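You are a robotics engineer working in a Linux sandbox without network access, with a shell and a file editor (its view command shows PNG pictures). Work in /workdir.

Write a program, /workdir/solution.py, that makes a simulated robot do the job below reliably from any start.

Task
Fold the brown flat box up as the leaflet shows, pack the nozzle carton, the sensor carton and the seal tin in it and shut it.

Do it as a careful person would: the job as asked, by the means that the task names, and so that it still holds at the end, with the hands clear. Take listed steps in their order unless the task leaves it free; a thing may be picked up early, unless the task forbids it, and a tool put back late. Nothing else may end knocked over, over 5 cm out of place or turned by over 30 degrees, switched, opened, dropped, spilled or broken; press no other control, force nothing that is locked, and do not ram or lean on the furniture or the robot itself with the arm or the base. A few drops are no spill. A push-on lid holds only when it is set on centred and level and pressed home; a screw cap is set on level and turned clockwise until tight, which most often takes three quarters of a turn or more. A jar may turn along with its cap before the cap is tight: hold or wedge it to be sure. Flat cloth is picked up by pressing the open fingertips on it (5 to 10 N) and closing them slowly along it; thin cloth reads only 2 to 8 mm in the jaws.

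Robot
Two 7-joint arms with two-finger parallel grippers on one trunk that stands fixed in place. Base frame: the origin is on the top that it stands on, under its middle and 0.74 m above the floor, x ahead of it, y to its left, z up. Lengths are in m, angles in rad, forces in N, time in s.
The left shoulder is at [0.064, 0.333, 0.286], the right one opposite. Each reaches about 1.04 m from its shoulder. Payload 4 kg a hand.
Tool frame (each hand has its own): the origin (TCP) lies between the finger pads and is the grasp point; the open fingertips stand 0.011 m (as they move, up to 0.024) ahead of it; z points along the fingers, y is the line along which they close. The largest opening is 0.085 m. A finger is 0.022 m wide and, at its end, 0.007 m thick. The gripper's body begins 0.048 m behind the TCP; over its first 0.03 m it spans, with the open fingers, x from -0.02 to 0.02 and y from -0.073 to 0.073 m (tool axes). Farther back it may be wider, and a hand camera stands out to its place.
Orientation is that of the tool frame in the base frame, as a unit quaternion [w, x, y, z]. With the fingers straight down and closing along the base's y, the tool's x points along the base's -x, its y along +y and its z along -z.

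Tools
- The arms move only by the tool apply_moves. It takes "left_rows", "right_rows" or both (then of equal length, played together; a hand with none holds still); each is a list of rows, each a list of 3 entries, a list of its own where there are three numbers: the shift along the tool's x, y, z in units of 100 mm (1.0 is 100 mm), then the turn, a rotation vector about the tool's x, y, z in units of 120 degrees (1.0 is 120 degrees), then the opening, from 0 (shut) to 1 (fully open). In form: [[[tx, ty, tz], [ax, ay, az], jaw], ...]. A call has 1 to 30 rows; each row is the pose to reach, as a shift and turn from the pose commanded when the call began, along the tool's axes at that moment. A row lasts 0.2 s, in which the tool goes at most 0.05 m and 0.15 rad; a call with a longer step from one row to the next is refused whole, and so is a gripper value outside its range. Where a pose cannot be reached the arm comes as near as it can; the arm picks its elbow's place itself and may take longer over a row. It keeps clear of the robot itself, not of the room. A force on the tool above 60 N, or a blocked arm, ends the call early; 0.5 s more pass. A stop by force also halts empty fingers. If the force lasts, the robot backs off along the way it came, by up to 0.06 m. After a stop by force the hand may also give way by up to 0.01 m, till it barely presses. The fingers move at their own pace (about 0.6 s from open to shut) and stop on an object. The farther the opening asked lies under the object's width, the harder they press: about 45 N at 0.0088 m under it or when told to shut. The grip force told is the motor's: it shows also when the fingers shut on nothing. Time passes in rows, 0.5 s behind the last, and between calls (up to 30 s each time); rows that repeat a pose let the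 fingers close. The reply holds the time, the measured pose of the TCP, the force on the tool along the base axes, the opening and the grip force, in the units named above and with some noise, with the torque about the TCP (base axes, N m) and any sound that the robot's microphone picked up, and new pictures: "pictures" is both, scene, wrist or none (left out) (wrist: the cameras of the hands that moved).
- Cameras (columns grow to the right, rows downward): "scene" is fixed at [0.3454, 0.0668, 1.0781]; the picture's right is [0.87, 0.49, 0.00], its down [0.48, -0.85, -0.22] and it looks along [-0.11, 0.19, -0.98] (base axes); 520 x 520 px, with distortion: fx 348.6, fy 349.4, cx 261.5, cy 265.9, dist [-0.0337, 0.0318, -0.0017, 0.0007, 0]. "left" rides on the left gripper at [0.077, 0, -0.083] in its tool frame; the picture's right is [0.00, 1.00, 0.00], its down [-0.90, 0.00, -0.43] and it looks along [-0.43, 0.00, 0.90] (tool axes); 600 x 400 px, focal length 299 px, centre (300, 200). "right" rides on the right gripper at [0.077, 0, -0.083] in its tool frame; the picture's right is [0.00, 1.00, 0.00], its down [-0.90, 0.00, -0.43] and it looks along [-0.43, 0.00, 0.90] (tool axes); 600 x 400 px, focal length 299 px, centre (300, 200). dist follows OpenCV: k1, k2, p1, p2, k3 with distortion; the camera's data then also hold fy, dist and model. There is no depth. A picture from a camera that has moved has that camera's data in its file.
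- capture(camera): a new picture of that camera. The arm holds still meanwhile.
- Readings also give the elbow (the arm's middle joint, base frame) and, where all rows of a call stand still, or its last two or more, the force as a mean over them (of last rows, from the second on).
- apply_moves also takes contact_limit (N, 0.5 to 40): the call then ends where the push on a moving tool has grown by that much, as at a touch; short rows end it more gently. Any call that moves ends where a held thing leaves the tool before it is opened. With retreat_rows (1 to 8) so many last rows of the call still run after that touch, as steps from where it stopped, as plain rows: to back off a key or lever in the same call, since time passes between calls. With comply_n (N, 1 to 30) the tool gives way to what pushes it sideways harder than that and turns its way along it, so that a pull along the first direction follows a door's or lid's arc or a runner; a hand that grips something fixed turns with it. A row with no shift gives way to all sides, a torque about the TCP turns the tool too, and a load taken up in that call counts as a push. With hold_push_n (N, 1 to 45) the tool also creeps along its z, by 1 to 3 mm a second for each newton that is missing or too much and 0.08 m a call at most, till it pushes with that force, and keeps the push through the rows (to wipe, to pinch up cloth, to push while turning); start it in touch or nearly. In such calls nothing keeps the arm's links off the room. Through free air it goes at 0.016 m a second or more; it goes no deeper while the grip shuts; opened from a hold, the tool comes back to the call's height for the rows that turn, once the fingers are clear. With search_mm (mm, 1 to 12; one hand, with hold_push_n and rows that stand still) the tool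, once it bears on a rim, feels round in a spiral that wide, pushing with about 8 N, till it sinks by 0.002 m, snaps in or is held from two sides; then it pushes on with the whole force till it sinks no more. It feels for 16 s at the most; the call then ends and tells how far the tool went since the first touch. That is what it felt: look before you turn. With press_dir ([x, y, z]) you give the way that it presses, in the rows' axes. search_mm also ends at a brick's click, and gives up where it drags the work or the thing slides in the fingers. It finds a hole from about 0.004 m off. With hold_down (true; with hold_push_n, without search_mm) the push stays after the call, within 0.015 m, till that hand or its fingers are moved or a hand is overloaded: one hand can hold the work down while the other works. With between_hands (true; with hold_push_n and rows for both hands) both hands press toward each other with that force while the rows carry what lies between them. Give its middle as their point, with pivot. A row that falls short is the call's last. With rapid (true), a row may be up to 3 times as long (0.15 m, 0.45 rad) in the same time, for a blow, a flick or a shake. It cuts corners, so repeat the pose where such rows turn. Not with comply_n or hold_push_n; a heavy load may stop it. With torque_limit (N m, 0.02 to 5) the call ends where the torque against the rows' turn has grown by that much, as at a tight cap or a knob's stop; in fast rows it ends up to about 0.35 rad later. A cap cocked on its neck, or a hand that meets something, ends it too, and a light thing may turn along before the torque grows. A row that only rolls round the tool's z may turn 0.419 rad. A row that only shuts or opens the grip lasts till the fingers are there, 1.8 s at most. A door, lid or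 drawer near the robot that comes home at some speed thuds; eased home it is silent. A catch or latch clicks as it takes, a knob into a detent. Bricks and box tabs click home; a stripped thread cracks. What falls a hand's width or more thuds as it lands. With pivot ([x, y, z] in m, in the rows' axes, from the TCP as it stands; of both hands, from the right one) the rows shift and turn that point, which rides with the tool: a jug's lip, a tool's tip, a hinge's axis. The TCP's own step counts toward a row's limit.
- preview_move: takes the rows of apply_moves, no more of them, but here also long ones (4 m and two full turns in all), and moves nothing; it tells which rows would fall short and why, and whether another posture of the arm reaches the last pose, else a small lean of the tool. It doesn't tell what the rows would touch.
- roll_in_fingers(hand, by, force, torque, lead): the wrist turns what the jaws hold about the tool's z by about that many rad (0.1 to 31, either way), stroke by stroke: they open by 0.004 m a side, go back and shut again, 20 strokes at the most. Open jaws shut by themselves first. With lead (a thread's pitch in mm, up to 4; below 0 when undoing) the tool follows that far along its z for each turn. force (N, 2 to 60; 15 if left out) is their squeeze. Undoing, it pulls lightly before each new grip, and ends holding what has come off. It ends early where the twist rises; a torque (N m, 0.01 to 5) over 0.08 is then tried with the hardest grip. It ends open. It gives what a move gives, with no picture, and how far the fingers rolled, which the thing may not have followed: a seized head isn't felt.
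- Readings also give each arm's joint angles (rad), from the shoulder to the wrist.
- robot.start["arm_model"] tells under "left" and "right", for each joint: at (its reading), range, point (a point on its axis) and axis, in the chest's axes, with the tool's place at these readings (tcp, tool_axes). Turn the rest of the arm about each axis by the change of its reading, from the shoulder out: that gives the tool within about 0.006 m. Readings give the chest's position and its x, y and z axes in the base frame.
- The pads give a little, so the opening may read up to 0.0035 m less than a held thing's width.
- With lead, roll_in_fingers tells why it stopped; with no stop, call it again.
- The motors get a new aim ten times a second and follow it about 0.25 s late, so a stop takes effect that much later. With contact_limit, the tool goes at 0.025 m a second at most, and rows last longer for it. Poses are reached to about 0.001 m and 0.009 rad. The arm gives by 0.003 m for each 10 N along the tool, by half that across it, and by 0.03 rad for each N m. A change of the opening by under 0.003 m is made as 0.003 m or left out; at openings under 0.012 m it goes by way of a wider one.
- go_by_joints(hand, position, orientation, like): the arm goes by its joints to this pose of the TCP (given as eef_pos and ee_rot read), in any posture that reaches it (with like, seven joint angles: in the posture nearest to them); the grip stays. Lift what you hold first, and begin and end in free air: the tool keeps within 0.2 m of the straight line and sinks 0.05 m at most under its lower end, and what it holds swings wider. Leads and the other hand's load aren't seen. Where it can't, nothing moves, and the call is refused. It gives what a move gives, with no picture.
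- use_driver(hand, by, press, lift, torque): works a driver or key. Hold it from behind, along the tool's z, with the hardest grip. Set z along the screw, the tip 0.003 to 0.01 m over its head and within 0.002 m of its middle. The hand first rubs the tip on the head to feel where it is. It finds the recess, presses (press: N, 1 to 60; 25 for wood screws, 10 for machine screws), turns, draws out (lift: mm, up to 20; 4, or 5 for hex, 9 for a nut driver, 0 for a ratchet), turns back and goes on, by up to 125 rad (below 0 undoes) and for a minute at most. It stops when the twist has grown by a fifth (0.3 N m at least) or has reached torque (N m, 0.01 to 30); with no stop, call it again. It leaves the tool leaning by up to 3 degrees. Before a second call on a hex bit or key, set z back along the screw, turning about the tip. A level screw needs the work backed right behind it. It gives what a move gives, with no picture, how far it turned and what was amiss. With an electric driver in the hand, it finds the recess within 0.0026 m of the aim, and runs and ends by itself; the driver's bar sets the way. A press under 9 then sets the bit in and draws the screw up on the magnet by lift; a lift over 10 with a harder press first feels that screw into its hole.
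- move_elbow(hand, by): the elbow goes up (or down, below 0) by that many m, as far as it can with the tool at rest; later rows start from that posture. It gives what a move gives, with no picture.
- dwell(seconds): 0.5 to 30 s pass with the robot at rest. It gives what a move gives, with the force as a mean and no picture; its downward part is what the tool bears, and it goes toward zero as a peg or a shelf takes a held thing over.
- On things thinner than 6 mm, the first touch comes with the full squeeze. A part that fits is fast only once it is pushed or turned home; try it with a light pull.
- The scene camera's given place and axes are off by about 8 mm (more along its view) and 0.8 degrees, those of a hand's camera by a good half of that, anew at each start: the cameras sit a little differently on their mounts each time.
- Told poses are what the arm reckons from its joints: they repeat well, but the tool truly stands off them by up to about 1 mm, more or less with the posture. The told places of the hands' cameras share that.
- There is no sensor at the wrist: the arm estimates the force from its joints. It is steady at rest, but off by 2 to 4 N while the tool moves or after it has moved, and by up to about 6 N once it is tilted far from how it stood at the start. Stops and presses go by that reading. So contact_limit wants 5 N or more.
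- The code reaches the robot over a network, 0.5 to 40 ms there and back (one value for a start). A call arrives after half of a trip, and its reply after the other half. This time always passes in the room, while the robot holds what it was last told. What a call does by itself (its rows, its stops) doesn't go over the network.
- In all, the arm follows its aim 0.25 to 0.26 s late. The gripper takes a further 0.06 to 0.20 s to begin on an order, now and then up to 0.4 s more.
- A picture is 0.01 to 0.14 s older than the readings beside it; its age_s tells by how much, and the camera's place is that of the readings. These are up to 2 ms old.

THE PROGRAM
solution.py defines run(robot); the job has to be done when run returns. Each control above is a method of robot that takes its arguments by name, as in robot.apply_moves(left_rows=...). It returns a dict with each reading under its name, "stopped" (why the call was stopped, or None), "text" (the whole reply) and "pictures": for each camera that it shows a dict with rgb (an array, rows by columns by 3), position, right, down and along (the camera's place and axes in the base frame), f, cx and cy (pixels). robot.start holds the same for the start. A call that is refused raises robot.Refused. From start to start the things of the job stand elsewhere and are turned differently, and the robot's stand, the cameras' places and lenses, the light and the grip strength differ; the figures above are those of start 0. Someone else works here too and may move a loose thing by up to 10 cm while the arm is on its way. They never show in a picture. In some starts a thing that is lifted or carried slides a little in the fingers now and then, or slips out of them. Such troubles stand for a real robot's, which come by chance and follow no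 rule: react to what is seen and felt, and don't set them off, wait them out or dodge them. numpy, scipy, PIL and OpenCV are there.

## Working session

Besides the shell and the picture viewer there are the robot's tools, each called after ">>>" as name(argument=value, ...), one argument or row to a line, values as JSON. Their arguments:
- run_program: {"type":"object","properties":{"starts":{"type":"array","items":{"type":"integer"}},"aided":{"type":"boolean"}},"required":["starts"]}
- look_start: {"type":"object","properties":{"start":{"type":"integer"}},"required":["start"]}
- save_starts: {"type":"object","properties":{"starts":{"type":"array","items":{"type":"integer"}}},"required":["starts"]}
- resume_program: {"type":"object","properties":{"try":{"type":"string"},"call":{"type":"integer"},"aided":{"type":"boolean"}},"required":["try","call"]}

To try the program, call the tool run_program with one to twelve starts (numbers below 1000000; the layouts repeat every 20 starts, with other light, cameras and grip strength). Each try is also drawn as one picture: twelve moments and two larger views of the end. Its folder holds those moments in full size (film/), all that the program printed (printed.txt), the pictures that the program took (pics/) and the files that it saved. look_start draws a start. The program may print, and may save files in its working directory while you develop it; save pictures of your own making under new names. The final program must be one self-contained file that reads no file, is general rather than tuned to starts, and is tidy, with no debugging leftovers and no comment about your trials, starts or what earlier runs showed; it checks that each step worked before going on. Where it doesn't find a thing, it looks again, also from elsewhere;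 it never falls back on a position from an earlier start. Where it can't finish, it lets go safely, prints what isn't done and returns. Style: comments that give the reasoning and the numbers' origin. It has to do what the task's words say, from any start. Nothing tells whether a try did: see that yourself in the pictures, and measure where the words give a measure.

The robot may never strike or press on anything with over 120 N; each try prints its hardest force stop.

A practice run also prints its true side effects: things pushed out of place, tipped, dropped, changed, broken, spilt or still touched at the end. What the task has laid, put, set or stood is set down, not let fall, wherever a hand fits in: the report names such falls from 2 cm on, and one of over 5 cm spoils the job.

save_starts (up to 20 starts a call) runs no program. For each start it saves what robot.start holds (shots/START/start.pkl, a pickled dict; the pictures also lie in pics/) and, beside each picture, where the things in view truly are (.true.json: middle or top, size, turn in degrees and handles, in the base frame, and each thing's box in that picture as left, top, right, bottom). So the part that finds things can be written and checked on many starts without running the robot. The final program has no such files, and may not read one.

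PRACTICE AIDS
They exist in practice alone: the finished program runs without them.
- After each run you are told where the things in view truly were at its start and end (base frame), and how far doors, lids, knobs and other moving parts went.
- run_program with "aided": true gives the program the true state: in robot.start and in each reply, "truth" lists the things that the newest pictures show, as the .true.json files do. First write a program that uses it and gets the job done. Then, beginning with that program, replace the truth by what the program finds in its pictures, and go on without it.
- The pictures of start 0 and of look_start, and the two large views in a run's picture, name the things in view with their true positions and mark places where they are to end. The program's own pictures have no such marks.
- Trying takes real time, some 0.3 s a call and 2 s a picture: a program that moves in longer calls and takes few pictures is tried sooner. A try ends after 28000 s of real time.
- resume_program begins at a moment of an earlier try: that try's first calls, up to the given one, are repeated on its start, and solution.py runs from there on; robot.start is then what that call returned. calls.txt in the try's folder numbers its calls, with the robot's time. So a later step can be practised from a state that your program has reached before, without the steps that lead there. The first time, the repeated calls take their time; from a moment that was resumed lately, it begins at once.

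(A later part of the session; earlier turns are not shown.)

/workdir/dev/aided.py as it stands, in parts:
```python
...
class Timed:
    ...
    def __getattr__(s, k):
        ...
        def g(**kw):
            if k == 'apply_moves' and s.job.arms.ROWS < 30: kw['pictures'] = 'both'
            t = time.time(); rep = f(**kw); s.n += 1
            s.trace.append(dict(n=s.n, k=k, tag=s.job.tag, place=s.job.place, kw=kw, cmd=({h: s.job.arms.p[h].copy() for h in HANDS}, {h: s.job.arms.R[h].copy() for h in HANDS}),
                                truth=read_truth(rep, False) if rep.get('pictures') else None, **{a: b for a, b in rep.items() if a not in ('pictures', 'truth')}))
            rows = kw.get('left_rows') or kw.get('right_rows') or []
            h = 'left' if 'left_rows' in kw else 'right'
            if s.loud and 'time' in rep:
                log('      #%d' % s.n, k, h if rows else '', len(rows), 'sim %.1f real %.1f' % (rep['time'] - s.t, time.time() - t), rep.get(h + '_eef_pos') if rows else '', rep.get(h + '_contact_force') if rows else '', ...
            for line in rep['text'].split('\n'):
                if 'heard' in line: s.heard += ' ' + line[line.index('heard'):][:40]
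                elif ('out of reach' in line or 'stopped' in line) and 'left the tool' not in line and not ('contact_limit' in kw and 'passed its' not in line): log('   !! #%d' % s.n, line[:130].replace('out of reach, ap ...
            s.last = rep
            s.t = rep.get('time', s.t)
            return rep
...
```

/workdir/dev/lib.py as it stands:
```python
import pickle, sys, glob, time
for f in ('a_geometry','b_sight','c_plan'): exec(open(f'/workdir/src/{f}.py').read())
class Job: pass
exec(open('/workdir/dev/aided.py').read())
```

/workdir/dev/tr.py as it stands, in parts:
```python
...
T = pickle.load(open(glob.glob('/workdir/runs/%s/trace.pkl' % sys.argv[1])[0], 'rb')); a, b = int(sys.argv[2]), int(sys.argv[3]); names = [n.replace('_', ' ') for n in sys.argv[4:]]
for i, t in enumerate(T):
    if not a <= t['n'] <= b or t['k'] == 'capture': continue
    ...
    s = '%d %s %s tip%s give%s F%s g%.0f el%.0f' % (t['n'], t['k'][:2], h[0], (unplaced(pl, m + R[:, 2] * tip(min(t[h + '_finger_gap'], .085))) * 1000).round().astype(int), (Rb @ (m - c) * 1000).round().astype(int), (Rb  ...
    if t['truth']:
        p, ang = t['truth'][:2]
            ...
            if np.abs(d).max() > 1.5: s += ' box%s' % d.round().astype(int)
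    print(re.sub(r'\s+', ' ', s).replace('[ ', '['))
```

>>> run_program(
  starts=[2,3,15],
  aided=true,
)

```text
start 2: the program ran to its end; ended at 1057 s after 629 calls; force stops 0; side effects: none; picture: runs/055_start2/film.png
truly, at the start (base frame, m): brown flat box middle [0.218, -0.082, 0.002], turned -4.0 degrees; nozzle carton middle [0.22, -0.401, 0.01], turned 21.0 degrees; brown flat box inside top [0.218, -0.08, 0.003], turned -4.0 degrees; seal tin middle [0.001, -0.168, 0.01], turned 114.0 degrees; brown flat box right front ear middle [0.321, -0.198, 0.002], turned to -0.0 degrees (shut 90.0, open 0.0); brown flat box right back ear middle [0.337, 0.015, 0.002], turned to 0.0 degrees (shut 90.0, open 0.0); brown flat box right lid wing middle [0.335, 0.12, 0.002], turned to 0.0 degrees (shut 90.0, open 0.0); brown flat box right side middle [0.329, -0.091, 0.002], turned to 0.0 degrees (shut 90.0, open 0.0); brown flat box inner wall middle [0.206, -0.243, 0.002], turned to 0.0 degrees (shut 90.0, open 0.0); brown flat box wall top middle [0.208, -0.216, 0.002], turned to -0.0 degrees (shut 90.0, open 0.0); brown flat box front wall middle [0.21, -0.188, 0.002], turned to -0.0 degrees (shut 90.0, open 0.0); brown flat box back wall middle [0.227, 0.024, 0.002], turned to -0.0 degrees (shut 90.0, open 0.0); brown flat box lid middle [0.234, 0.125, 0.002], turned to 0.0 degrees (shut 90.0, open 0.0)
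truly, at the end (base frame, m): brown flat box middle [0.288, 0.031, 0.002], turned -2.0 degrees; nozzle carton middle [0.22, -0.401, 0.01], turned 21.0 degrees; brown flat box inside top [0.288, 0.032, 0.003], turned -2.0 degrees; sensor carton middle [0.19, 0.428, 0.01], turned -68.0 degrees; seal tin middle [0.001, -0.168, 0.01], turned 114.0 degrees; brown flat box right front ear middle [0.343, -0.046, 0.027], turned to 97.5 degrees (shut 90.0, open 0.0); brown flat box right side middle [0.375, 0.027, 0.026], turned to 88.6 degrees (shut 90.0, open 0.0); brown flat box left front ear middle [0.225, -0.04, 0.028], turned to 99.5 degrees (shut 90.0, open 0.0); brown flat box right back ear middle [0.351, 0.103, 0.027], turned to 97.1 degrees (shut 90.0, open 0.0); brown flat box front wall middle [0.283, -0.076, 0.002], turned to -0.2 degrees (shut 90.0, open 0.0); brown flat box left side middle [0.2, 0.034, 0.026], turned to 86.2 degrees (shut 90.0, open 0.0); brown flat box wall top middle [0.282, -0.103, 0.002], turned to 1.3 degrees (shut 90.0, open 0.0); brown flat box inner wall middle [0.281, -0.131, 0.003], turned to 1.3 degrees (shut 90.0, open 0.0); brown flat box back wall middle [0.292, 0.137, 0.002], turned to -0.0 degrees (shut 90.0, open 0.0); brown flat box left back ear middle [0.206, 0.14, 0.026], turned to 4.7 degrees (shut 90.0, open 0.0); brown flat box lid middle [0.297, 0.238, 0.002], turned to 0.1 degrees (shut 90.0, open 0.0)
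truly, parts that move: brown flat box right front ear turns from 90 (shut) to 0 (open) degrees: -0 at the start, -78.8 to 167.5 on the way, 97.5 at the end; brown flat box right back ear turns from 90 (shut) to 0 (open) degrees: 0 at the start, -78.9 to 165.3 on the way, 97.1 at the end; brown flat box right lid wing turns from 90 (shut) to 0 (open) degrees: 0 at the start, 0 to 0.2 on the way, 0.1 at the end; brown flat box right side turns from 90 (shut) to 0 (open) degrees: 0 at the start, 0 to 161.1 on the way, 88.6 at the end; brown flat box inner wall turns from 90 (shut) to 0 (open) degrees: 0 at the start, -0.6 to 5.2 on the way, 1.3 at the end; brown flat box wall top turns from 90 (shut) to 0 (open) degrees: -0 at the start, -1.2 to 11.3 on the way, 1.3 at the end; brown flat box front wall turns from 90 (shut) to 0 (open) degrees: -0 at the start, -20.7 to 4.3 on the way, -0.2 at the end; brown flat box back wall turns from 90 (shut) to 0 (open) degrees: -0 at the start, -17.3 to 4.8 on the way, -0 at the end
   !! #4 right hand : row 1
   !! #20 left hand : row 1
   !! #22 left hand : row 1
   !! #24 left hand : row 1
   !! #32 right hand : row 1
   !! #36 right hand : row 1
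   !! #38 right hand : row 1
   !! #45 right hand : row 1
   !! #47 right hand : row 1
   !! #51 right hand : row 1
   !! #59 left hand : row 1
survey t=82 [217. -83. 356.] ['nozzle carton', 'sensor carton', 'seal tin']
#73 slide[245 -75 356] >   moved [ 7. -0.  1.]
   !! #77 left hand : row 1
   !! #79 left hand : row 1
   !! #113 left hand : row 1
#121 side+(r15) > s+=94 fe+=-44 be+=-44 
   !! #130 left hand : row 1
#163 side-(l6) > s-=94 fe-=-43 be-=-43 
   !! #195 left hand : row 1
   !! #199 left hand : row 1
#200 front ear+(r20) > fe+=1 
#233 front ear+(r20) > fe+=5 
#266 back ear-(l20) > be-=-11  moved [28. 10. -3.]
   !! #301 right hand : row 1
#302 back ear+(l20) > s+=86  moved [  4. -25.  -6.]
#331 side+(r18) > s+=95 fe+=-36 
   !! #345 stopped in row 4 (right hand): the arm was blocked; the commanded pose is now the measured one
Looking again: stopped in row 4 (right hand): the arm was blocked; the commanded pose is now the measured one.
   !! #357 right hand : row 1
#358 front ear+(r18) > front=-5 fe+=19  moved [-10.  31.  -2.]
#390 front ear+(r20) > s+=90 fe+=98  moved [-5. -1. -2.]
#425 back ear+(l18) > be+=98 
#459 back ear-(l15) > be-=1 
   !! #491 left hand : row 1
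#492 back ear-(l15) > be-=5 
#524 back ear-(l15) >  
   !! #531 right hand : row 1
#556 front ear-(r13) > fe-=4  moved [41.  7. 14.]
   !! #558 left hand : row 1
#570 slide[260 -25 353] >  
#601 front ear-(r18) > fe-=26  moved [28. 54.  3.]
#629 front ear-(r18) > s-=86 fe-=100 
GAVE UP 4 tries at the back ear- failed [['back ear-'], ['front'], ['inner'], ['seat'], ['wing+', 'wing-', 'flap'], ['nozzle carton'], ['sensor carton'], ['seal tin'], ['back'], ['lid']]

start 3: the program ran to its end; ended at 807 s after 516 calls; force stops 2, the hardest at 62 N; side effects: none; picture: runs/055_start3/film.png
truly, at the start (base frame, m): brown flat box middle [0.183, -0.046, 0.002], turned 158.0 degrees; nozzle carton middle [0.003, 0.117, 0.01], turned -75.0 degrees; brown flat box inside top [0.182, -0.048, 0.003], turned 158.0 degrees; sensor carton middle [0.129, -0.553, 0.01], turned -160.0 degrees; seal tin middle [0.143, 0.219, 0.01], turned 8.0 degrees; leaflet middle [0.498, -0.177, 0.133], turned -91.0 degrees; brown flat box left front ear middle [0.326, 0.011, 0.002], turned to -0.0 degrees (shut 90.0, open 0.0); brown flat box left side middle [0.285, -0.088, 0.002], turned to 0.0 degrees (shut 90.0, open 0.0); brown flat box left lid wing middle [0.196, -0.279, 0.002], turned to 0.0 degrees (shut 90.0, open 0.0)
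truly, at the end (base frame, m): brown flat box middle [0.26, 0.007, 0.002], turned 173.0 degrees; nozzle carton middle [0.003, 0.117, 0.01], turned -75.0 degrees; brown flat box inside top [0.259, 0.006, 0.003], turned 173.0 degrees; sensor carton middle [0.129, -0.553, 0.01], turned -160.0 degrees; seal tin middle [0.143, 0.219, 0.01], turned 8.0 degrees; brown flat box inner wall middle [0.272, 0.116, 0.061], turned to 4.3 degrees (shut 90.0, open 0.0); brown flat box wall top middle [0.274, 0.125, 0.036], turned to 67.0 degrees (shut 90.0, open 0.0); brown flat box left front ear middle [0.329, 0.083, 0.029], turned to 79.9 degrees (shut 90.0, open 0.0); brown flat box right front ear middle [0.213, 0.092, 0.025], turned to 88.4 degrees (shut 90.0, open 0.0); brown flat box left side middle [0.348, -0.003, 0.026], turned to 84.9 degrees (shut 90.0, open 0.0); brown flat box front wall middle [0.271, 0.107, 0.017], turned to 38.6 degrees (shut 90.0, open 0.0); brown flat box right side middle [0.174, 0.017, 0.026], turned to 91.8 degrees (shut 90.0, open 0.0); brown flat box left back ear middle [0.312, -0.075, 0.028], turned to 96.1 degrees (shut 90.0, open 0.0); brown flat box right back ear middle [0.193, -0.06, 0.025], turned to 97.2 degrees (shut 90.0, open 0.0); brown flat box back wall middle [0.247, -0.098, 0.002], turned to -0.0 degrees (shut 90.0, open 0.0); leaflet middle [0.498, -0.177, 0.133], turned -91.0 degrees
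truly, parts that move: brown flat box left front ear turns from 90 (shut) to 0 (open) degrees: -0 at the start, -77.9 to 169 on the way, 79.9 at the end; brown flat box left side turns from 90 (shut) to 0 (open) degrees: 0 at the start, 0 to 160.7 on the way, 84.9 at the end; brown flat box left lid wing turns from 90 (shut) to 0 (open) degrees: 0 at the start, 0 to 0.5 on the way, 0.5 at the end; brown flat box left back ear turns from 90 (shut) to 0 (open) degrees: 0 at the start, -77.8 to 164.7 on the way, 96.1 at the end; brown flat box inner wall turns from 90 (shut) to 0 (open) degrees: 0 at the start, -3 to 67.9 on the way, 4.3 at the end; brown flat box wall top turns from 90 (shut) to 0 (open) degrees: -0 at the start, -0 to 115.9 on the way, 67 at the end; brown flat box front wall turns from 90 (shut) to 0 (open) degrees: -0 at the start, -4.1 to 90.7 on the way, 38.6 at the end; brown flat box right front ear turns from 90 (shut) to 0 (open) degrees: -0 at the start, -77.3 to 164.8 on the way, 88.4 at the end
   !! #15 left hand : row 1
   !! #19 left hand : row 1
   !! #21 left hand : row 1
   !! #31 right hand : row 1
   !! #33 right hand : row 1
   !! #35 right hand : row 1
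   !! #44 right hand : row 1
   !! #46 right hand : row 1
   !! #48 right hand : row 1
   !! #52 right hand : row 1
   !! #57 left hand : row 1
survey t=81 [183. -47. 158.] ['nozzle carton', 'sensor carton', 'seal tin']
#109 side-(r15) > s-=94 fe-=-43 be-=-43 
   !! #112 left hand : row 1
   !! #114 left hand : row 1
#127 slide[275  25 166] > s-=90 
#165 side+(l14) > s+=93 fe+=-42 be+=-42  moved [ 4.  1. -0.]
#197 back ear+(r20) > s+=87 be+=98 
#236 front ear+(l16) > fe+=97 
#274 front ear-(l15) > s-=85 fe-=99  moved [-4. -1.  2.]
#306 back ear-(r6) > be-=97 
#339 front(l10) > front=10 s+=92 s-=92  moved [-0.  6.  1.]
#368 front(l7) > front=25 fe-=83  moved [-15.  -3.   3.]
   !! #405 right hand : row 1
#406 inner(l19) > front=50 top=54 inner=32 fe+=90 fe-=89 
   !! #408 right hand : row 1
   !! #410 right hand : row 1
   !! #412 right hand : row 1
   !! #414 right hand : row 1
   !! #416 right hand : row 1
   !! #428 stopped in row 2 (left hand): the force on the tool passed its limit at 62 N (the readings are from after the stop); the commanded
Looking again: stopped in row 2 (left hand): the force on the tool passed its limit at 62 N (the readings are from after the stop); the commanded pose is now the measured one.
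   !! #439 right hand : row 1
   !! #443 right hand : row 1
#444 inner(l19) > front=44 top=61 inner=8 
   !! #446 right hand : row 1
   !! #448 right hand : row 1
   !! #450 right hand : row 1
   !! #452 right hand : row 1
   !! #454 right hand : row 1
   !! #478 right hand : row 1
   !! #482 right hand : row 1
#483 inner(l19) > front=51 inner=33 
   !! #485 right hand : row 1
   !! #487 right hand : row 1
   !! #489 right hand : row 1
   !! #501 stopped in row 4 (left hand): the force on the tool passed its limit at 60 N (the readings are from after the stop); the commanded
Looking again: stopped in row 4 (left hand): the force on the tool passed its limit at 60 N (the readings are from after the stop); the commanded pose is now the measured one.
   !! #515 right hand : row 1
#516 inner(l19) > front=39 top=67 inner=4 s-=85 fe-=80  moved [ -1. -20.   0.]
GAVE UP 4 tries at the inner failed [['inner'], ['seat'], ['wing+', 'wing-', 'flap'], ['nozzle carton'], ['sensor carton'], ['seal tin'], ['back'], ['lid']]

start 15: the program ran to its end; ended at 1167 s after 683 calls; force stops 1, the hardest at 60 N; side effects: none; picture: runs/055_start15/film.png
truly, at the start (base frame, m): brown flat box middle [0.229, 0.128, 0.002], turned 8.0 degrees; nozzle carton middle [0.269, -0.164, 0.01], turned 43.0 degrees; brown flat box inside top [0.229, 0.13, 0.003], turned 8.0 degrees; sensor carton middle [0.024, 0.596, 0.01], turned 103.0 degrees; seal tin middle [0.124, -0.073, 0.01], turned 8.0 degrees; brown flat box right lid wing middle [0.299, 0.351, 0.002], turned to 0.0 degrees (shut 90.0, open 0.0); brown flat box right front ear middle [0.354, 0.038, 0.002], turned to -0.0 degrees (shut 90.0, open 0.0); brown flat box lid flap middle [0.186, 0.429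, 0.002], turned to 0.0 degrees (shut 90.0, open 0.0); brown flat box wall top middle [0.248, -0.005, 0.002], turned to -0.0 degrees (shut 90.0, open 0.0); brown flat box right back ear middle [0.324, 0.249, 0.002], turned to 0.0 degrees (shut 90.0, open 0.0); brown flat box inner wall middle [0.252, -0.032, 0.002], turned to 0.0 degrees (shut 90.0, open 0.0); brown flat box front wall middle [0.244, 0.023, 0.002], turned to -0.0 degrees (shut 90.0, open 0.0); brown flat box right side middle [0.339, 0.144, 0.002], turned to 0.0 degrees (shut 90.0, open 0.0); brown flat box lid middle [0.199, 0.333, 0.002], turned to 0.0 degrees (shut 90.0, open 0.0); brown flat box back wall middle [0.214, 0.233, 0.002], turned to -0.0 degrees (shut 90.0, open 0.0); brown flat box left front ear middle [0.134, 0.006, 0.002], turned to -0.0 degrees (shut 90.0, open 0.0)
truly, at the end (base frame, m): brown flat box middle [0.306, 0.077, 0.002], turned 21.0 degrees; nozzle carton middle [0.282, 0.582, 0.01], turned 49.0 degrees; brown flat box inside top [0.305, 0.079, 0.004], turned 21.0 degrees; sensor carton middle [0.024, 0.596, 0.01], turned 103.0 degrees; seal tin middle [0.124, -0.073, 0.01], turned 8.0 degrees; brown flat box left front ear middle [0.278, -0.013, 0.028], turned to 98.4 degrees (shut 90.0, open 0.0); brown flat box right front ear middle [0.386, 0.029, 0.027], turned to 96.8 degrees (shut 90.0, open 0.0); brown flat box left side middle [0.224, 0.046, 0.027], turned to 87.5 degrees (shut 90.0, open 0.0); brown flat box right side middle [0.386, 0.109, 0.027], turned to 90.4 degrees (shut 90.0, open 0.0); brown flat box front wall middle [0.344, -0.022, 0.002], turned to -1.5 degrees (shut 90.0, open 0.0); brown flat box wall top middle [0.354, -0.048, 0.002], turned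 to 1.3 degrees (shut 90.0, open 0.0); brown flat box right back ear middle [0.333, 0.169, 0.026], turned to 95.5 degrees (shut 90.0, open 0.0); brown flat box inner wall middle [0.364, -0.073, 0.002], turned to 1.2 degrees (shut 90.0, open 0.0); brown flat box left back ear middle [0.187, 0.145, 0.026], turned to 3.9 degrees (shut 90.0, open 0.0); brown flat box back wall middle [0.267, 0.176, 0.002], turned to 0.3 degrees (shut 90.0, open 0.0); brown flat box lid middle [0.231, 0.27, 0.002], turned to 0.0 degrees (shut 90.0, open 0.0)
truly, parts that move: brown flat box right lid wing turns from 90 (shut) to 0 (open) degrees: 0 at the start, 0 to 1.1 on the way, 1 at the end; brown flat box right front ear turns from 90 (shut) to 0 (open) degrees: -0 at the start, -78.3 to 165.8 on the way, 96.8 at the end; brown flat box lid flap turns from 90 (shut) to 0 (open) degrees: 0 at the start, 0 to 0.7 on the way, 0.7 at the end; brown flat box wall top turns from 90 (shut) to 0 (open) degrees: -0 at the start, -0.2 to 10.7 on the way, 1.3 at the end; brown flat box right back ear turns from 90 (shut) to 0 (open) degrees: 0 at the start, -140 to 164.4 on the way, 95.5 at the end; brown flat box inner wall turns from 90 (shut) to 0 (open) degrees: 0 at the start, -0.3 to 4.8 on the way, 1.2 at the end; brown flat box front wall turns from 90 (shut) to 0 (open) degrees: -0 at the start, -18.1 to 3.2 on the way, -1.5 at the end; brown flat box right side turns from 90 (shut) to 0 (open) degrees: 0 at the start, 0 to 160.8 on the way, 90.4 at the end
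   !! #17 left hand : row 1
   !! #19 left hand : row 1
   !! #30 right hand : row 1
   !! #32 right hand : row 1
   !! #38 right hand : row 1
   !! #42 right hand : row 1
   !! #46 right hand : row 1
   !! #48 right hand : row 1
survey t=79 [228. 126.   8.] ['nozzle carton', 'sensor carton', 'seal tin']
   !! #64 right hand : row 1
#103 side+(l16) > s+=94 fe+=-43 be+=-43 
   !! #141 left hand : row 1
#144 side-(r9) >  
   !! #149 right hand : row 1
   !! #179 left hand : row 1
#183 side-(r6) >  
   !! #188 right hand : row 1
#221 side-(r4) >  
   !! #247 left hand : row 1
   !! #250 left hand : row 1
#251 slide[305  75  21] > s+=90 
   !! #253 left hand : row 1
   !! #257 right hand : row 1
#290 side-(r12) > s-=94 fe-=-44 be-=-44 
#326 front ear+(r20) > fe+=98 
   !! #358 left hand : row 1
   !! #362 left hand : row 1
#363 front ear-(r20) > fe-=5  moved [-11.  25.  -6.]
#396 back ear+(l20) > be+=-77 fe-=0  moved [-12. -35.  -4.]
   !! #429 left hand : row 1
   !! #433 left hand : row 1
#434 back ear+(l20) > s+=92 be+=-53  moved [-38. -18.  11.]
   !! #444 left hand : row 1
   !! #468 left hand : row 1
   !! #470 left hand : row 1
   !! #474 left hand : row 1
#475 back ear+(l18) > s+=88 be+=96 
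#508 back ear-(l14) > fe-=-4 be-=-2  moved [15.  8. -4.]
   !! #515 left hand : row 1
   !! #540 left hand : row 1
#543 back ear-(l16) >   moved [15.  5. -4.]
   !! #575 left hand : row 1
#578 back ear-(l13) > be-=5  moved [18. -0. -5.]
   !! #609 left hand : row 1
#613 back ear-(l12) >   moved [22. -8. -4.]
   !! #625 stopped in row 3 (left hand): the force on the tool passed its limit at 60 N (the readings are from after the stop); the commanded
Looking again: stopped in row 3 (left hand): the force on the tool passed its limit at 60 N (the readings are from after the stop); the commanded pose is now the measured one.
#634 front ear-(r17) > fe-=7  moved [28. 23.  7.]
   !! #638 left hand : row 1
   !! #647 left hand : row 1
   !! #651 left hand : row 1
#652 slide[305  75  21] >  
#683 front ear-(r20) > s-=88 fe-=98 
GAVE UP 4 tries at the back ear- failed [['back ear-'], ['front'], ['inner'], ['seat'], ['wing+', 'wing-', 'flap'], ['nozzle carton'], ['sensor carton'], ['seal tin'], ['back'], ['lid']]
```

```bash
cd /workdir; sed -i "s/elif ('out of reach' in line or 'stopped' in line) and/elif k != 'move_elbow' and ('out of reach' in line or 'stopped' in line) and/" dev/aided.py; python3 dev/tr.py 055_start2 170 192 front_ear+ side+; echo; python3 dev/tr.py 055_start2 240 258 back_ear- side- base; echo;  python3 dev/tr.py 055_start3 172 190 back_ear+ side+
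```

```text
170 ap r tip[135 -157 296] give[-1 1 0] F[0 -2 -1] g14 el5
171 ap r tip[134 -109 296] give[0 0 0] F[-1 -2 -1] g14 el8
172 ap r tip[133 -89 296] give[-1 0 0] F[-1 -2 0] g14 el9
173 ap r tip[133 -88 153] give[-1 1 0] F[1 -1 1] g14 el10 -44 94
174 ap r tip[133 -88 58] give[-1 0 0] F[0 0 1] g14 el12 -44 94
175 ap r tip[131 -93 22] give[-1 0 0] F[0 1 1] g14 el13 -44 94
176 ap r tip[120 -109 22] give[0 -1 0] F[1 1 -1] g14 el14 -20 94
177 ap r tip[98 -118 22] give[-1 0 0] F[0 0 -1] g14 el12 14 95
178 ap r tip[80 -115 23] give[0 -3 1] F[4 -8 3] g35 el12 28 117
179 ap r tip[74 -96 25] give[2 -7 3] F[8 -16 4] g53 el12 33 116 box[-7 4 -1]
180 ap r tip[68 -69 23] give[-2 -2 1] F[-1 -6 4] g44 el9 21 105 box[-6 4 -1]
181 ap r tip[79 -42 23] give[-1 0 0] F[-1 -1 1] g33 el5 5 89 box[-3 6 0]
182 ap r tip[79 -42 23] give[-1 0 0] F[-1 -1 0] g33 el5 5 89 box[-3 6 0]
183 dw r tip[79 -42 23] give[-1 0 0] F[-1 -1 0] g33 el5
184 ap r tip[67 -67 25] give[-3 -1 2] F[-2 1 5] g50 el7 1 125 box[-3 5 0]
185 ap r tip[71 -88 24] give[-1 1 1] F[-2 4 5] g52 el9 -0 135 box[-1 4 0]
186 ap r tip[73 -98 52] give[-1 0 0] F[-1 -1 -1] g47 el9 1 95 box[-1 4 0]
187 ap r tip[112 -91 82] give[-1 0 0] F[-1 0 -1] g14 el10 1 95 box[-1 4 0]
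188 ap r tip[133 -89 82] give[-1 -1 0] F[-1 0 0] g14 el11 1 95 box[-1 4 0]
189 ap r tip[133 -88 296] give[0 0 0] F[0 0 -3] g14 el8
190 ap r tip[136 -205 296] give[-1 -1 0] F[1 0 0] g14 el5
191 ap l tip[-71 147 55] give[0 0 0] F[1 -3 0] g60 el61
192 ap l tip[-72 146 301] give[0 0 0] F[1 -2 -1] g60 el7

240 ap l tip[-134 88 295] give[0 0 0] F[0 1 0] g14 el8
241 ap l tip[-134 89 152] give[0 1 -1] F[0 -2 -2] g14 el36 -43 94 0 box[27 12 -3]
242 ap l tip[-134 89 57] give[0 0 -1] F[1 -1 -2] g14 el50 -43 94 0 box[27 12 -3]
243 ap l tip[-132 92 22] give[0 0 0] F[0 0 1] g14 el44 -43 94 0 box[27 12 -3]
244 ap l tip[-120 108 21] give[0 0 -1] F[0 0 1] g14 el43 -42 94 0 box[27 12 -3]
245 ap l tip[-99 118 21] give[0 0 -1] F[0 -2 -2] g14 el44 -38 94 0 box[27 12 -3]
246 ap l tip[-79 112 21] give[1 0 -1] F[-1 -1 1] g34 el48 3 104 0 box[27 12 -3]
247 ap l tip[-72 90 21] give[0 1 -1] F[-1 1 1] g50 el51 -8 131 0 box[27 12 -3]
248 ap l tip[-70 66 21] give[0 0 -1] F[-2 0 -2] g41 el54 -11 130 0 box[27 12 -3]
249 ap l tip[-79 41 21] give[1 -1 -1] F[1 -1 0] g16 el56 -11 94 0 box[27 12 -3]
250 ap l tip[-79 41 21] give[1 0 -1] F[1 -1 0] g16 el56 -11 94 0 box[27 12 -3]
251 dw l tip[-79 41 21] give[1 0 -1] F[1 -1 0] g16 el56
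252 ap l tip[-70 66 22] give[0 0 0] F[-2 -3 1] g47 el55 -12 133 0 box[27 12 -3]
253 ap l tip[-72 90 22] give[0 0 0] F[0 -1 0] g50 el51 -9 131 0 box[27 13 -3]
254 ap l tip[-73 99 51] give[1 0 -1] F[1 -2 -2] g46 el55 -11 96 0 box[27 13 -3]
255 ap l tip[-113 92 80] give[0 1 -1] F[-1 1 0] g14 el55 -11 94 0 box[27 12 -3]
256 ap l tip[-133 89 81] give[0 0 -1] F[0 0 -1] g14 el54 -11 94 0 box[27 12 -3]
257 ap l tip[-134 89 295] give[0 1 -1] F[-1 0 -1] g14 el8
258 ap l tip[89 311 296] give[0 -1 0] F[-2 -1 -2] g14 el5

172 ap r tip[135 89 153] give[1 0 -1] F[0 -1 2] g14 el14 -42 93
173 ap r tip[134 88 57] give[1 0 -1] F[-1 -4 2] g14 el20 -42 93
174 ap r tip[132 93 21] give[0 0 -1] F[0 -4 2] g14 el19 -42 93
175 ap r tip[121 108 22] give[0 0 0] F[0 -2 0] g14 el19 -20 93
176 ap r tip[99 117 22] give[0 -1 0] F[1 -2 -1] g14 el21 13 94
177 ap r tip[80 112 22] give[0 0 0] F[3 0 1] g34 el22 52 94 box[-2 0 0]
178 ap r tip[72 89 22] give[0 -1 0] F[-2 0 1] g50 el25 94 92 box[-2 0 0]
179 ap r tip[70 66 21] give[0 -1 0] F[-1 -1 1] g41 el25 127 91 box[-2 0 0]
180 ap r tip[80 41 22] give[0 -1 0] F[-1 -3 3] g16 el26 167 89 box[-2 0 0]
181 ap r tip[80 41 22] give[0 0 0] F[-1 -3 2] g16 el26 167 88 box[-2 0 0]
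182 dw r tip[80 41 22] give[0 0 0] F[-1 -3 2] g16 el26
183 ap r tip[70 66 22] give[0 0 0] F[0 -2 -1] g48 el25 123 87 box[-2 0 0]
184 ap r tip[72 89 22] give[0 -1 0] F[-1 -1 2] g50 el23 98 87 box[-2 0 0]
185 ap r tip[74 98 52] give[0 -1 0] F[-2 -2 2] g46 el26 98 87 box[-2 0 0]
186 ap r tip[114 92 81] give[0 0 0] F[-3 -2 1] g14 el27 98 87 box[-2 0 0]
187 ap r tip[134 88 82] give[0 0 0] F[-2 -2 0] g14 el23 98 87 box[-2 0 0]
188 ap r tip[135 88 294] give[2 0 -2] F[0 -1 3] g14 el7
189 ap r tip[-132 223 295] give[1 0 -1] F[1 -1 1] g14 el4
190 ap l tip[-48 -157 43] give[0 0 0] F[-1 1 0] g59 el18
```

```bash
cd /workdir; python3 - <<'E'
s=open('dev/tr.py').read()
s=s.replace("    if t['truth']:","    Rl = Rb @ R; key = 'cam%.0f up(%.0f,%.0f)' % (np.degrees(np.arctan2(Rl[1, 0], Rl[0, 0])), *np.degrees(np.arcsin(-Rl[:2, 2])))\n    if m[2] < 0.2 and np.abs(Rl - shown.get(h, 0)).max() > 0.05: s += ' ' + key; shown[h] = Rl\n    if t['truth']:").replace("for i, t in enumerate(T):","shown = {}\nfor i, t in enumerate(T):")
s=s.replace("    print(re.sub","    if m[2] < 0.25: print(re.sub")
open('dev/tr.py','w').write(s)
E
python3 dev/tr.py 055_start2 164 174 front_ear+ side+; echo; python3 dev/tr.py 055_start2 234 241 back_ear- side- base; echo;  python3 dev/tr.py 055_start3 166 172 back_ear+ side+; echo; python3 dev/tr.py 055_start2 267 290 back_ear+ side+; echo;  python3 dev/tr.py 055_start15 327 350 front_ear- side-
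```

```text
169 ap l tip[-71 146 2] give[1 -1 8] F[1 2 24] g62 el43 cam0 up(-0,-0)
173 ap r tip[133 -88 153] give[-1 1 0] F[1 -1 1] g14 el10 cam90 up(-0,0) -44 94
174 ap r tip[133 -88 58] give[-1 0 0] F[0 0 1] g14 el12 -44 94

238 ap r tip[46 -79 2] give[-2 0 8] F[-2 -1 25] g62 el11 cam45 up(0,0)
241 ap l tip[-134 89 152] give[0 1 -1] F[0 -2 -2] g14 el36 cam-90 up(-0,-0) -43 94 0 box[27 12 -3]

168 ap l tip[-48 -156 3] give[0 0 8] F[3 3 24] g62 el14 cam45 up(0,0)
169 ap l tip[-48 -156 3] give[0 0 10] F[4 3 30] g62 el14
172 ap r tip[135 89 153] give[1 0 -1] F[0 -1 2] g14 el14 cam-90 up(0,-0) -42 93

268 ap r tip[73 -148 5] give[1 -1 9] F[1 -3 26] g66 el4 cam0 up(0,1)
273 ap l tip[134 89 152] give[1 0 -1] F[-1 0 -2] g14 el4 cam90 up(0,-0) -44 85 box[3 -23 -4]
274 ap l tip[134 88 58] give[0 -1 0] F[1 0 -1] g14 el6 -44 85 box[3 -23 -4]
275 ap l tip[132 92 22] give[0 -1 0] F[1 -1 -2] g14 el7 -44 85 box[3 -23 -4]
276 ap l tip[121 108 22] give[0 0 0] F[1 0 -1] g14 el6 -41 85 box[3 -23 -4]
277 ap l tip[100 117 22] give[1 0 0] F[0 -2 -3] g14 el7 -41 85 box[3 -23 -4]
278 ap l tip[80 112 22] give[0 0 0] F[1 -1 -1] g34 el7 -41 85 box[3 -23 -4]
279 ap l tip[71 89 22] give[-1 0 0] F[1 0 0] g50 el9 -41 85 box[3 -23 -4]
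280 ap l tip[70 66 22] give[0 0 0] F[1 1 -1] g42 el11 -41 85 box[3 -23 -4]
281 ap l tip[81 52 21] give[1 11 -1] F[1 16 0] g16 el14 -44 86 box[8 -22 -6]
282 ap l tip[81 52 21] give[1 10 -1] F[1 16 1] g16 el14 -44 86 box[8 -22 -6]
283 ap l tip[82 45 21] give[3 14 -2] F[3 21 4] g16 el17 -44 86 box[8 -27 -7]
284 ap l tip[81 44 22] give[4 15 -2] F[5 22 0] g16 el17 -44 86 box[7 -29 -6]
285 dw l tip[81 43 22] give[4 15 -2] F[5 22 0] g16 el17
286 ap l tip[72 53 22] give[0 0 0] F[0 0 -1] g32 el12 -44 86 box[8 -28 -7]
287 ap l tip[70 75 22] give[0 0 0] F[0 0 0] g50 el12 -44 86 box[8 -28 -7]
288 ap l tip[74 98 22] give[0 0 0] F[-1 0 -1] g46 el7 -44 86 box[8 -28 -7]
289 ap l tip[74 98 82] give[0 0 0] F[-1 -1 -1] g46 el8 -44 86 box[8 -28 -7]
290 ap l tip[134 89 82] give[0 0 0] F[0 0 -1] g14 el10 -44 86 box[8 -28 -7]

328 ap l tip[25 79 2] give[1 1 8] F[-2 2 24] g63 el25 cam0 up(-0,-0)
329 ap l tip[25 78 2] give[1 1 10] F[-2 3 28] g63 el26
334 ap r tip[-135 -89 152] give[-2 0 -1] F[-1 -3 1] g14 el9 cam90 up(0,0) -44 94
335 ap r tip[-136 -89 57] give[-3 0 -1] F[-3 -3 1] g14 el13 -44 94
336 ap r tip[-134 -93 21] give[-2 0 -1] F[-3 0 1] g14 el13 -44 94
337 ap r tip[-123 -109 21] give[-2 -1 -1] F[-3 -1 1] g14 el15 -23 94
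338 ap r tip[-101 -118 21] give[-2 0 -1] F[-3 -1 3] g14 el13 9 94
339 ap r tip[-85 -117 22] give[-5 -5 -1] F[-6 -8 4] g35 el14 26 109
340 ap r tip[-78 -96 23] give[-6 -7 0] F[-8 -13 9] g54 el14 32 116 box[4 3 1]
341 ap r tip[-74 -73 21] give[-4 -7 -2] F[-4 -14 3] g47 el14 5 118 box[-2 8 -2]
342 ap r tip[-89 -54 21] give[-9 -12 -2] F[-10 -22 6] g36 el14 8 114 box[-11 21 -8]
343 ap r tip[-89 -54 22] give[-9 -12 -2] F[-10 -21 6] g35 el14 8 114 box[-11 21 -8]
344 ap r tip[-87 -47 22] give[-13 -15 -3] F[-17 -26 8] g35 el16 9 115 box[-8 27 -9]
345 ap r tip[-85 -45 22] give[-13 -15 -3] F[-19 -26 9] g35 el16 9 115 box[-6 29 -9]
346 ap r tip[-81 -42 22] give[-13 -15 -4] F[-18 -26 8] g35 el17 9 115 box[-3 33 -8]
347 dw r tip[-80 -41 22] give[-12 -14 -4] F[-16 -24 7] g35 el16
348 ap r tip[-75 -53 24] give[-3 0 1] F[-4 2 5] g38 el16 4 112 box[0 30 -6]
349 ap r tip[-73 -76 21] give[-2 0 -2] F[-1 0 1] g51 el17 5 94 box[0 30 -6]
350 ap r tip[-76 -99 21] give[-2 0 -1] F[-2 1 0] g47 el12 5 94 box[-1 29 -6]
```

```bash
cd /workdir; python3 dev/tr.py 055_start15 104 127 side-; echo; python3 dev/tr.py 055_start15 152 165 side-;echo; python3 dev/tr.py 055_start15 255 272 side-; echo; python3 dev/tr.py 055_start3 307 332 front top inner; echo;  python3 dev/tr.py 055_start3 340 362 front top inner
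```

```text
106 ap l tip[25 31 7] give[1 -2 8] F[-3 2 24] g62 el30 cam-0 up(24,0)
107 ap l tip[25 31 7] give[1 -1 10] F[-4 1 30] g63 el31
112 ap r tip[-155 61 147] give[0 1 0] F[-2 -1 0] g0 el44 cam-180 up(0,-10) 0
113 ap r tip[-155 60 40] give[0 0 0] F[-1 0 1] g0 el43 0
114 ap r tip[-155 61 1] give[0 1 1] F[1 -1 2] g0 el41 0
115 ap r tip[-146 60 1] give[-5 0 1] F[-10 -2 3] g0 el45 0
116 ap r tip[-146 60 1] give[-8 0 1] F[-13 -1 3] g0 el46 0
117 ap r tip[-145 60 3] give[-7 0 -1] F[-10 -1 -2] g0 el46 2
118 ap r tip[-144 60 7] give[-7 0 -2] F[-9 -1 -3] g0 el47 8
119 ap r tip[-143 60 14] give[-7 0 -2] F[-10 0 -2] g0 el49 15 box[2 0 0]
120 ap r tip[-131 60 26] give[0 0 0] F[-2 -2 -2] g0 el48 0 box[2 0 0]
121 ap r tip[-124 61 36] give[-1 1 1] F[-1 -1 0] g0 el49 0 box[2 0 0]
122 ap r tip[-138 61 26] give[-1 1 0] F[0 -1 0] g0 el43 0 box[2 0 0]
123 ap r tip[-154 60 4] give[0 0 0] F[1 -1 0] g0 el40 0 box[2 0 0]
124 ap r tip[-140 60 17] give[0 0 1] F[-1 -1 -1] g0 el44 0 box[2 0 0]
125 ap r tip[-121 60 33] give[0 0 1] F[-2 -1 2] g0 el49 0 box[2 0 0]
126 ap r tip[-100 60 39] give[0 0 0] F[-1 -2 2] g0 el52 0 box[2 0 0]
127 ap r tip[-76 60 31] give[0 0 0] F[-1 -2 1] g0 el55 0 box[2 0 0]

152 ap r tip[-156 -1 0] give[-1 -1 1] F[0 -5 5] g0 el56 cam-180 up(0,0) 0
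153 ap r tip[-146 -1 0] give[-5 -1 2] F[-6 -3 3] g0 el58 0
154 ap r tip[-146 -1 0] give[-8 -1 2] F[-11 -4 4] g0 el60 0
155 ap r tip[-146 -1 2] give[-7 -1 -1] F[-8 -3 -1] g0 el59 2
156 ap r tip[-145 -1 6] give[-7 -1 -2] F[-8 -4 -2] g0 el61 8
157 ap r tip[-144 -1 13] give[-7 -1 -2] F[-8 -2 -3] g0 el61 13
158 ap r tip[-134 0 25] give[-3 0 -1] F[-1 -2 1] g0 el55 0
159 ap r tip[-126 0 35] give[-2 0 0] F[-1 -2 1] g0 el56 0
160 ap r tip[-140 -1 24] give[-2 -1 0] F[-1 0 1] g0 el56 0
161 ap r tip[-156 -1 3] give[-3 -1 0] F[0 -2 2] g0 el55 0
162 ap r tip[-143 -1 15] give[-2 -1 0] F[-2 0 0] g0 el57 0
163 ap r tip[-123 0 32] give[-2 0 0] F[-1 -2 0] g0 el59 0
164 ap r tip[-102 0 37] give[-2 0 -1] F[-2 -2 1] g0 el60 0
165 ap r tip[-79 0 29] give[-3 0 -1] F[-1 -2 1] g0 el62 0

255 ap l tip[24 11 7] give[0 0 11] F[-5 2 30] g64 el79 cam-0 up(24,-0)
258 ap r tip[-156 30 144] give[-1 0 -1] F[-1 0 0] g0 el62 cam-180 up(0,0) 0
259 ap r tip[-156 30 39] give[-2 0 0] F[-2 0 0] g0 el64 0
260 ap r tip[-156 30 0] give[-1 0 1] F[-2 -1 8] g0 el61 0
261 ap r tip[-146 30 0] give[-5 0 2] F[-11 -1 7] g0 el64 0
262 ap r tip[-146 30 0] give[-8 0 2] F[-17 -1 9] g0 el66 0
263 ap r tip[-146 30 1] give[-7 0 -2] F[-13 0 0] g0 el67 1
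264 ap r tip[-145 30 6] give[-7 0 -2] F[-11 0 -1] g0 el67 7
265 ap r tip[-143 29 12] give[-7 -1 -3] F[-12 0 -3] g0 el69 14 box[2 -1 0]
266 ap r tip[-139 29 23] give[-8 -1 -2] F[-12 -1 -1] g0 el70 28 box[2 -1 0]
267 ap r tip[-131 30 34] give[-8 0 0] F[-12 -2 5] g0 el72 43 box[2 -1 0]
268 ap r tip[-139 30 24] give[-1 0 0] F[0 -2 0] g0 el69 19 box[3 -1 0]
269 ap r tip[-155 30 2] give[-2 0 -1] F[-2 -3 1] g0 el60 19 box[3 -1 0]
270 ap r tip[-142 31 14] give[-2 1 0] F[-2 -2 0] g0 el64 19 box[3 -1 0]
271 ap r tip[-131 31 33] give[-10 1 1] F[-15 -4 7] g0 el71 44 box[3 -1 0]
272 ap r tip[-103 30 36] give[-4 0 -1] F[-4 -2 2] g0 el73 81 box[3 -1 0]

310 ap r tip[12 -67 5] give[-1 -1 6] F[1 3 15] g62 el50 cam-90 up(0,24)
311 ap r tip[11 -67 4] give[-1 -1 10] F[1 5 23] g63 el51
316 ap l tip[-101 -170 145] give[0 0 -1] F[-1 2 1] g0 el27 cam180 up(-0,-0) 1 0 0 box[0 -6 0]
317 ap l tip[-100 -170 39] give[0 0 0] F[-1 0 2] g0 el28 1 0 0 box[0 -6 0]
318 ap l tip[-100 -169 0] give[0 1 1] F[0 1 7] g0 el26 1 0 0 box[0 -6 0]
319 ap l tip[-92 -170 0] give[-4 0 1] F[-4 1 4] g0 el25 1 0 0 box[0 -6 0]
320 ap l tip[-91 -170 0] give[-5 0 1] F[-6 1 4] g0 el25 1 0 0 box[1 -6 0]
321 ap l tip[-89 -171 8] give[-3 -1 0] F[-8 0 0] g0 el25 7 0 0 box[1 -6 1]
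322 ap l tip[-89 -167 22] give[-3 -1 0] F[-7 0 0] g0 el25 15 4 2 box[1 -7 1]
323 ap l tip[-88 -161 39] give[-3 0 0] F[-7 1 -2] g0 el26 26 4 3 box[2 -7 1]
324 ap l tip[-85 -150 55] give[0 0 0] F[-1 2 2] g0 el27 10 1 1 box[2 -7 1]
325 ap l tip[-85 -132 73] give[0 0 1] F[0 2 2] g0 el26 10 1 1 box[2 -7 1]
326 ap l tip[-84 -139 67] give[1 0 0] F[-1 1 2] g0 el27 10 1 1 box[2 -7 1]
327 ap l tip[-85 -153 52] give[0 0 0] F[-1 2 0] g0 el27 10 1 1 box[2 -7 1]
328 ap l tip[-100 -158 45] give[0 0 0] F[-1 2 1] g0 el27 10 1 1 box[2 -7 1]
329 ap l tip[-100 -170 70] give[0 0 0] F[-1 2 0] g0 el28 10 1 1 box[2 -7 1]
332 ap r tip[13 -66 34] give[0 0 0] F[2 -1 1] g52 el52

342 ap r tip[-15 -70 12] give[-1 -5 13] F[2 -1 27] g62 el53 cam-88 up(2,24)
344 ap l tip[-101 -171 146] give[0 -1 0] F[0 0 1] g0 el19 cam-180 up(-0,-10) 10 1 1 box[14 -2 0]
345 ap l tip[-101 -170 40] give[0 0 -1] F[-1 0 2] g0 el29 10 1 1 box[14 -3 0]
346 ap l tip[-101 -171 1] give[0 -1 1] F[-1 2 6] g0 el35 10 1 1 box[14 -3 0]
347 ap l tip[-90 -170 1] give[-1 0 1] F[-3 3 5] g0 el36 10 1 1 box[14 -3 0]
348 ap l tip[-86 -170 1] give[-1 0 1] F[-4 2 3] g0 el37 10 1 1 box[14 -3 0]
349 ap l tip[-80 -170 1] give[-1 0 1] F[-3 1 4] g0 el38
350 ap l tip[-77 -171 1] give[-3 -1 1] F[-7 2 2] g0 el39
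351 ap l tip[-72 -170 9] give[-2 0 -1] F[-5 1 0] g0 el37 16 1 1 box[13 1 3]
352 ap l tip[-71 -167 23] give[-1 -1 -1] F[-4 1 0] g0 el35 23 2 2 box[13 2 3]
353 ap l tip[-71 -161 39] give[-1 -1 -1] F[-6 -1 -3] g0 el31 30 5 4 box[13 2 3]
354 ap l tip[-71 -151 55] give[-1 -1 -1] F[-3 -1 -3] g0 el29 40 6 4 box[13 2 3]
355 ap l tip[-71 -133 72] give[-1 -1 -2] F[-5 -2 -2] g0 el25 56 6 4 box[13 2 3]
356 ap l tip[-71 -140 68] give[-1 -1 0] F[-3 1 -1] g0 el28 51 6 5 box[13 2 3]
357 ap l tip[-70 -154 52] give[0 -1 0] F[-2 0 2] g0 el30 38 4 3 box[13 2 3]
358 ap l tip[-86 -158 46] give[0 0 0] F[0 0 1] g0 el29 25 1 1 box[13 2 3]
359 ap l tip[-85 -170 72] give[0 0 1] F[0 1 1] g0 el27 25 1 1 box[13 2 3]
```

```bash
cd /workdir; python3 dev/tr.py 055_start3 369 400 front top inner side+ side- front_ear+ front_ear-; grep -n "" runs/040_start2/printed.txt | cut -c1-170 | head -50
```

```text
373 ap r tip[24 69 2] give[0 -1 8] F[1 1 24] g62 el53 cam-0 up(0,-0)
374 ap r tip[24 69 2] give[0 -1 11] F[1 4 30] g62 el54
376 ap l tip[-40 -222 152] give[0 0 0] F[-1 2 2] g60 el16 cam-180 up(-0,-0) 25 ? 1 92 89 95 83
377 ap l tip[-40 -222 56] give[0 0 0] F[0 0 2] g60 el22 25 1 1 92 89 95 83
378 ap l tip[-40 -218 26] give[0 -1 1] F[0 -2 2] g60 el19 29 1 1 92 89 95 83
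379 ap l tip[-40 -205 44] give[0 0 0] F[-1 0 2] g60 el20 39 3 2 92 88 95 84
380 ap l tip[-40 -190 62] give[0 -1 0] F[1 0 2] g60 el20 48 5 4 92 88 95 86
381 ap l tip[-40 -171 76] give[0 0 0] F[0 -1 1] g60 el21 59 7 6 92 88 95 87
382 ap l tip[-40 -149 85] give[0 0 0] F[-2 -1 0] g60 el21 71 7 6 92 88 95 88
383 ap l tip[-40 -127 90] give[0 0 0] F[0 -1 2] g60 el21 84 6 6 92 88 95 89
384 ap l tip[-40 -107 88] give[0 0 0] F[1 -1 4] g60 el22 91 12 10 92 88 95 94
385 ap l tip[-40 -89 81] give[0 -1 1] F[0 -2 5] g61 el22 91 24 13 92 88 95 95
386 ap l tip[-40 -75 67] give[0 0 1] F[0 -1 4] g62 el23 91 48 13 92 88 95 95
387 ap l tip[-41 -67 48] give[-1 0 1] F[-2 2 5] g56 el21 91 79 12 92 88 95 95
388 ap l tip[-41 -65 32] give[-1 3 3] F[-1 3 8] g42 el23 88 97 28 92 90 92 91
389 ap l tip[-41 -74 23] give[-1 2 4] F[0 0 10] g20 el21 89 97 61 92 90 91 91
390 ap l tip[-41 -78 18] give[-1 0 0] F[0 2 3] g36 el21 89 97 58 92 90 90 90
391 ap l tip[-40 -78 92] give[0 0 0] F[0 1 2] g36 el22 51 54 32 92 90 90 89
392 ap l tip[-40 -79 110] give[0 0 0] F[-1 2 1] g36 el21 51 54 32 92 90 90 89
395 ap r tip[25 70 53] give[0 0 0] F[-1 -1 -1] g59 el67
1:[356] [ 0.2523 -0.0776 -0.0166] back_ear+=85 back_ear-=86 front=24 front_ear+=86 front_ear-=84 side+=86 side-=86
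2:[359] fold inner right score 0.0158 margin 0.0200 lean [-0.17  0.   -0.98] [ 0.  0. -1.] hold [-0.024  0.07   0.011] at [ 0.043 -0.211  0.054]
3:[368]    hold force [-4.1  2.8 23.1] -1.4 give 0.0098
4:[376]   #9 [ 0.0426 -0.2218  0.1359] give [-0.7  0.3  0.3] [-1.  -0.9  0.6] 0.0605 front=? top=1 inner=1 front ear+=86 front ear-=84 side+=86 side-=86 
5:[379]   #11 [ 0.0429 -0.2219  0.038 ] give [-0.4  0.2  0.1] [-0.4  0.1  0.5] 0.0605 front=24 top=1 inner=1 front ear+=86 front ear-=84 side+=86 side-=86 
6:[383]   #13 [ 0.0426 -0.2126  0.0546] give [-0.8 -1.3  0.3] [-1.2 -5.1 -0.7] 0.0605 front=34 top=2 inner=1 front ear+=86 front ear-=84 side+=86 side-=86 
7:[386]   #15 [ 0.0436 -0.2019  0.0695] give [ 0.3 -0.1  0.2] [ 1.1 -3.9 -0.4] 0.0605 front=41 top=3 inner=3 front ear+=86 front ear-=84 side+=86 side-=86 
8:[388]   #17 [ 0.0434 -0.1896  0.0829] give [0.1 0.3 0.4] [-1.3 -2.9 -1.7] 0.0605 front=48 top=5 inner=4 front ear+=86 front ear-=84 side+=86 side-=86 
9:[392]   #19 [ 0.0435 -0.1761  0.0937] give [ 0.2 -0.2  0.2] [ 0.5 -4.5 -1.4] 0.0605 front=56 top=6 inner=6 front ear+=86 front ear-=85 side+=86 side-=86 
10:[396]   #21 [ 0.0428 -0.1606  0.1016] give [-0.5 -0.3 -0.3] [ 0.5 -3.5 -0.6] 0.0605 front=64 top=7 inner=6 front ear+=86 front ear-=86 side+=86 side-=86 
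11:[399]   #23 [ 0.0428 -0.144   0.1073] give [-0.5 -0.6 -0.3] [ 0.3 -2.9 -1.9] 0.0605 front=74 top=7 inner=6 front ear+=88 front ear-=88 side+=86 side-=86 
12:[402]   #25 [ 0.0429 -0.1276  0.11  ] give [-0.4 -0.8 -0.2] [ 0.  -4.3 -0.5] 0.0605 front=84 top=6 inner=6 front ear+=89 front ear-=89 side+=86 side-=86 
13:[406]   #27 [ 0.0433 -0.1132  0.1099] give [-0.  -1.4 -0.4] [ 0.  -4.5 -0.7] 0.0605 front=90 top=8 inner=7 front ear+=90 front ear-=90 side+=86 side-=86 
14:[408]   #29 [ 0.0432 -0.1022  0.1071] give [-0.1 -0.9  0.2] [ 1.  -4.6  0.8] 0.0605 front=90 top=14 inner=12 front ear+=90 front ear-=90 side+=86 side-=86 
15:[412]   #31 [ 0.0432 -0.0894  0.1013] give [-0.1 -1.5  0.5] [ 0.2 -4.8  3. ] 0.0612 front=91 top=24 inner=13 front ear+=90 front ear-=91 side+=86 side-=86 
16:[415]   #33 [ 0.0433 -0.0781  0.0903] give [ 0.  -1.3  0.8] [ 0.1 -2.3  4.2] 0.0616 front=91 top=43 inner=13 front ear+=92 front ear-=92 side+=86 side-=86 
17:[417]   #35 [ 0.043  -0.0716  0.0797] give [-0.3 -0.3  1.4] [-0.8 -1.4  5.5] 0.0621 front=91 top=58 inner=13 front ear+=93 front ear-=93 side+=86 side-=86 
18:[420]   #37 [ 0.0443 -0.0679  0.0695] give [ 0.8 -0.4  1.5] [ 0.5 -0.5  5.2] 0.0559 front=90 top=78 inner=12 front ear+=94 front ear-=94 side+=88 side-=88 
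19:[423]   #39 [ 0.0441 -0.0672  0.061 ] give [0.5 0.  1.8] [1.4 0.8 5.5] 0.0508 front=89 top=96 inner=12 front ear+=92 front ear-=92 side+=90 side-=90 
20:[426]   #41 [ 0.0442 -0.0668  0.0546] give [0.4 1.2 2.2] [0.5 2.4 8.3] 0.0432 front=89 top=98 inner=29 front ear+=91 front ear-=91 side+=90 side-=90 
21:[429]   #43 [ 0.0442 -0.0685  0.0487] give [0.2 0.9 0.7] [1.  1.3 2.7] 0.0345 front=88 top=97 inner=41 front ear+=90 front ear-=90 side+=90 side-=90 
22:[432]   #45 [ 0.0442 -0.0703  0.0464] give [0.1 0.7 1.4] [-0.7  2.7  3.8] 0.0281 front=89 top=98 inner=49 front ear+=90 front ear-=90 side+=90 side-=90 
23:[435]   #47 [ 0.0446 -0.0727  0.0454] give [0.5 0.8 0.1] [-0.5  3.2  2.9] 0.0223 front=89 top=97 inner=59 front ear+=90 front ear-=90 side+=90 side-=90 
24:[438]   #49 [ 0.0445 -0.0741  0.0453] give [ 0.3  1.4 -0.2] [-1.3  6.2  0.5] 0.0205 front=89 top=96 inner=63 front ear+=90 front ear-=90 side+=90 side-=90 
25:[441]   #51 [ 0.0445 -0.0752  0.0457] give [0.3 2.3 0.2] [-1.7  6.8  0.1] 0.0196 front=89 top=93 inner=68 front ear+=90 front ear-=90 side+=90 side-=90 
26:[444]   #53 [ 0.0445 -0.0793  0.0474] give [ 0.3 -1.1  1.9] [-0.7  1.1  5.6] 0.0115 front=90 top=70 inner=106 front ear+=90 front ear-=90 side+=90 side-=90 
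27:[448]   #55 [ 0.0445 -0.0803  0.0476] give [ 0.2 -2.1  2.1] [-0.7 -1.6  7.6] 0.0092 front=90 top=72 inner=108 front ear+=90 front ear-=90 side+=90 side-=90 
28:[452]   #57 [ 0.0444 -0.0804  0.0476] give [ 0.1 -2.2  2.1] [-0.7 -0.1 -1.2] 0.0352 front=90 top=77 inner=102 front ear+=90 front ear-=90 side+=90 side-=90 
29:[455]   #59 [ 0.0438 -0.0794  0.1254] give [-0.4 -1.1 -0.1] [-1.3 -0.5 -1.9] 0.0352 front=90 top=78 inner=101 front ear+=90 front ear-=90 side+=90 side-=90 
30:[466]    !! #62 stopped in row 3 (left hand): the held thing left the tool; the commanded pose is now the measured one
31:[470]    look #65 t=456 [ 0.2526 -0.0794 -0.0183] back_ear+=85 back_ear-=86 front=90 front_ear+=90 front_ear-=90 inner=100 side+=90 side-=90 top=79 
```

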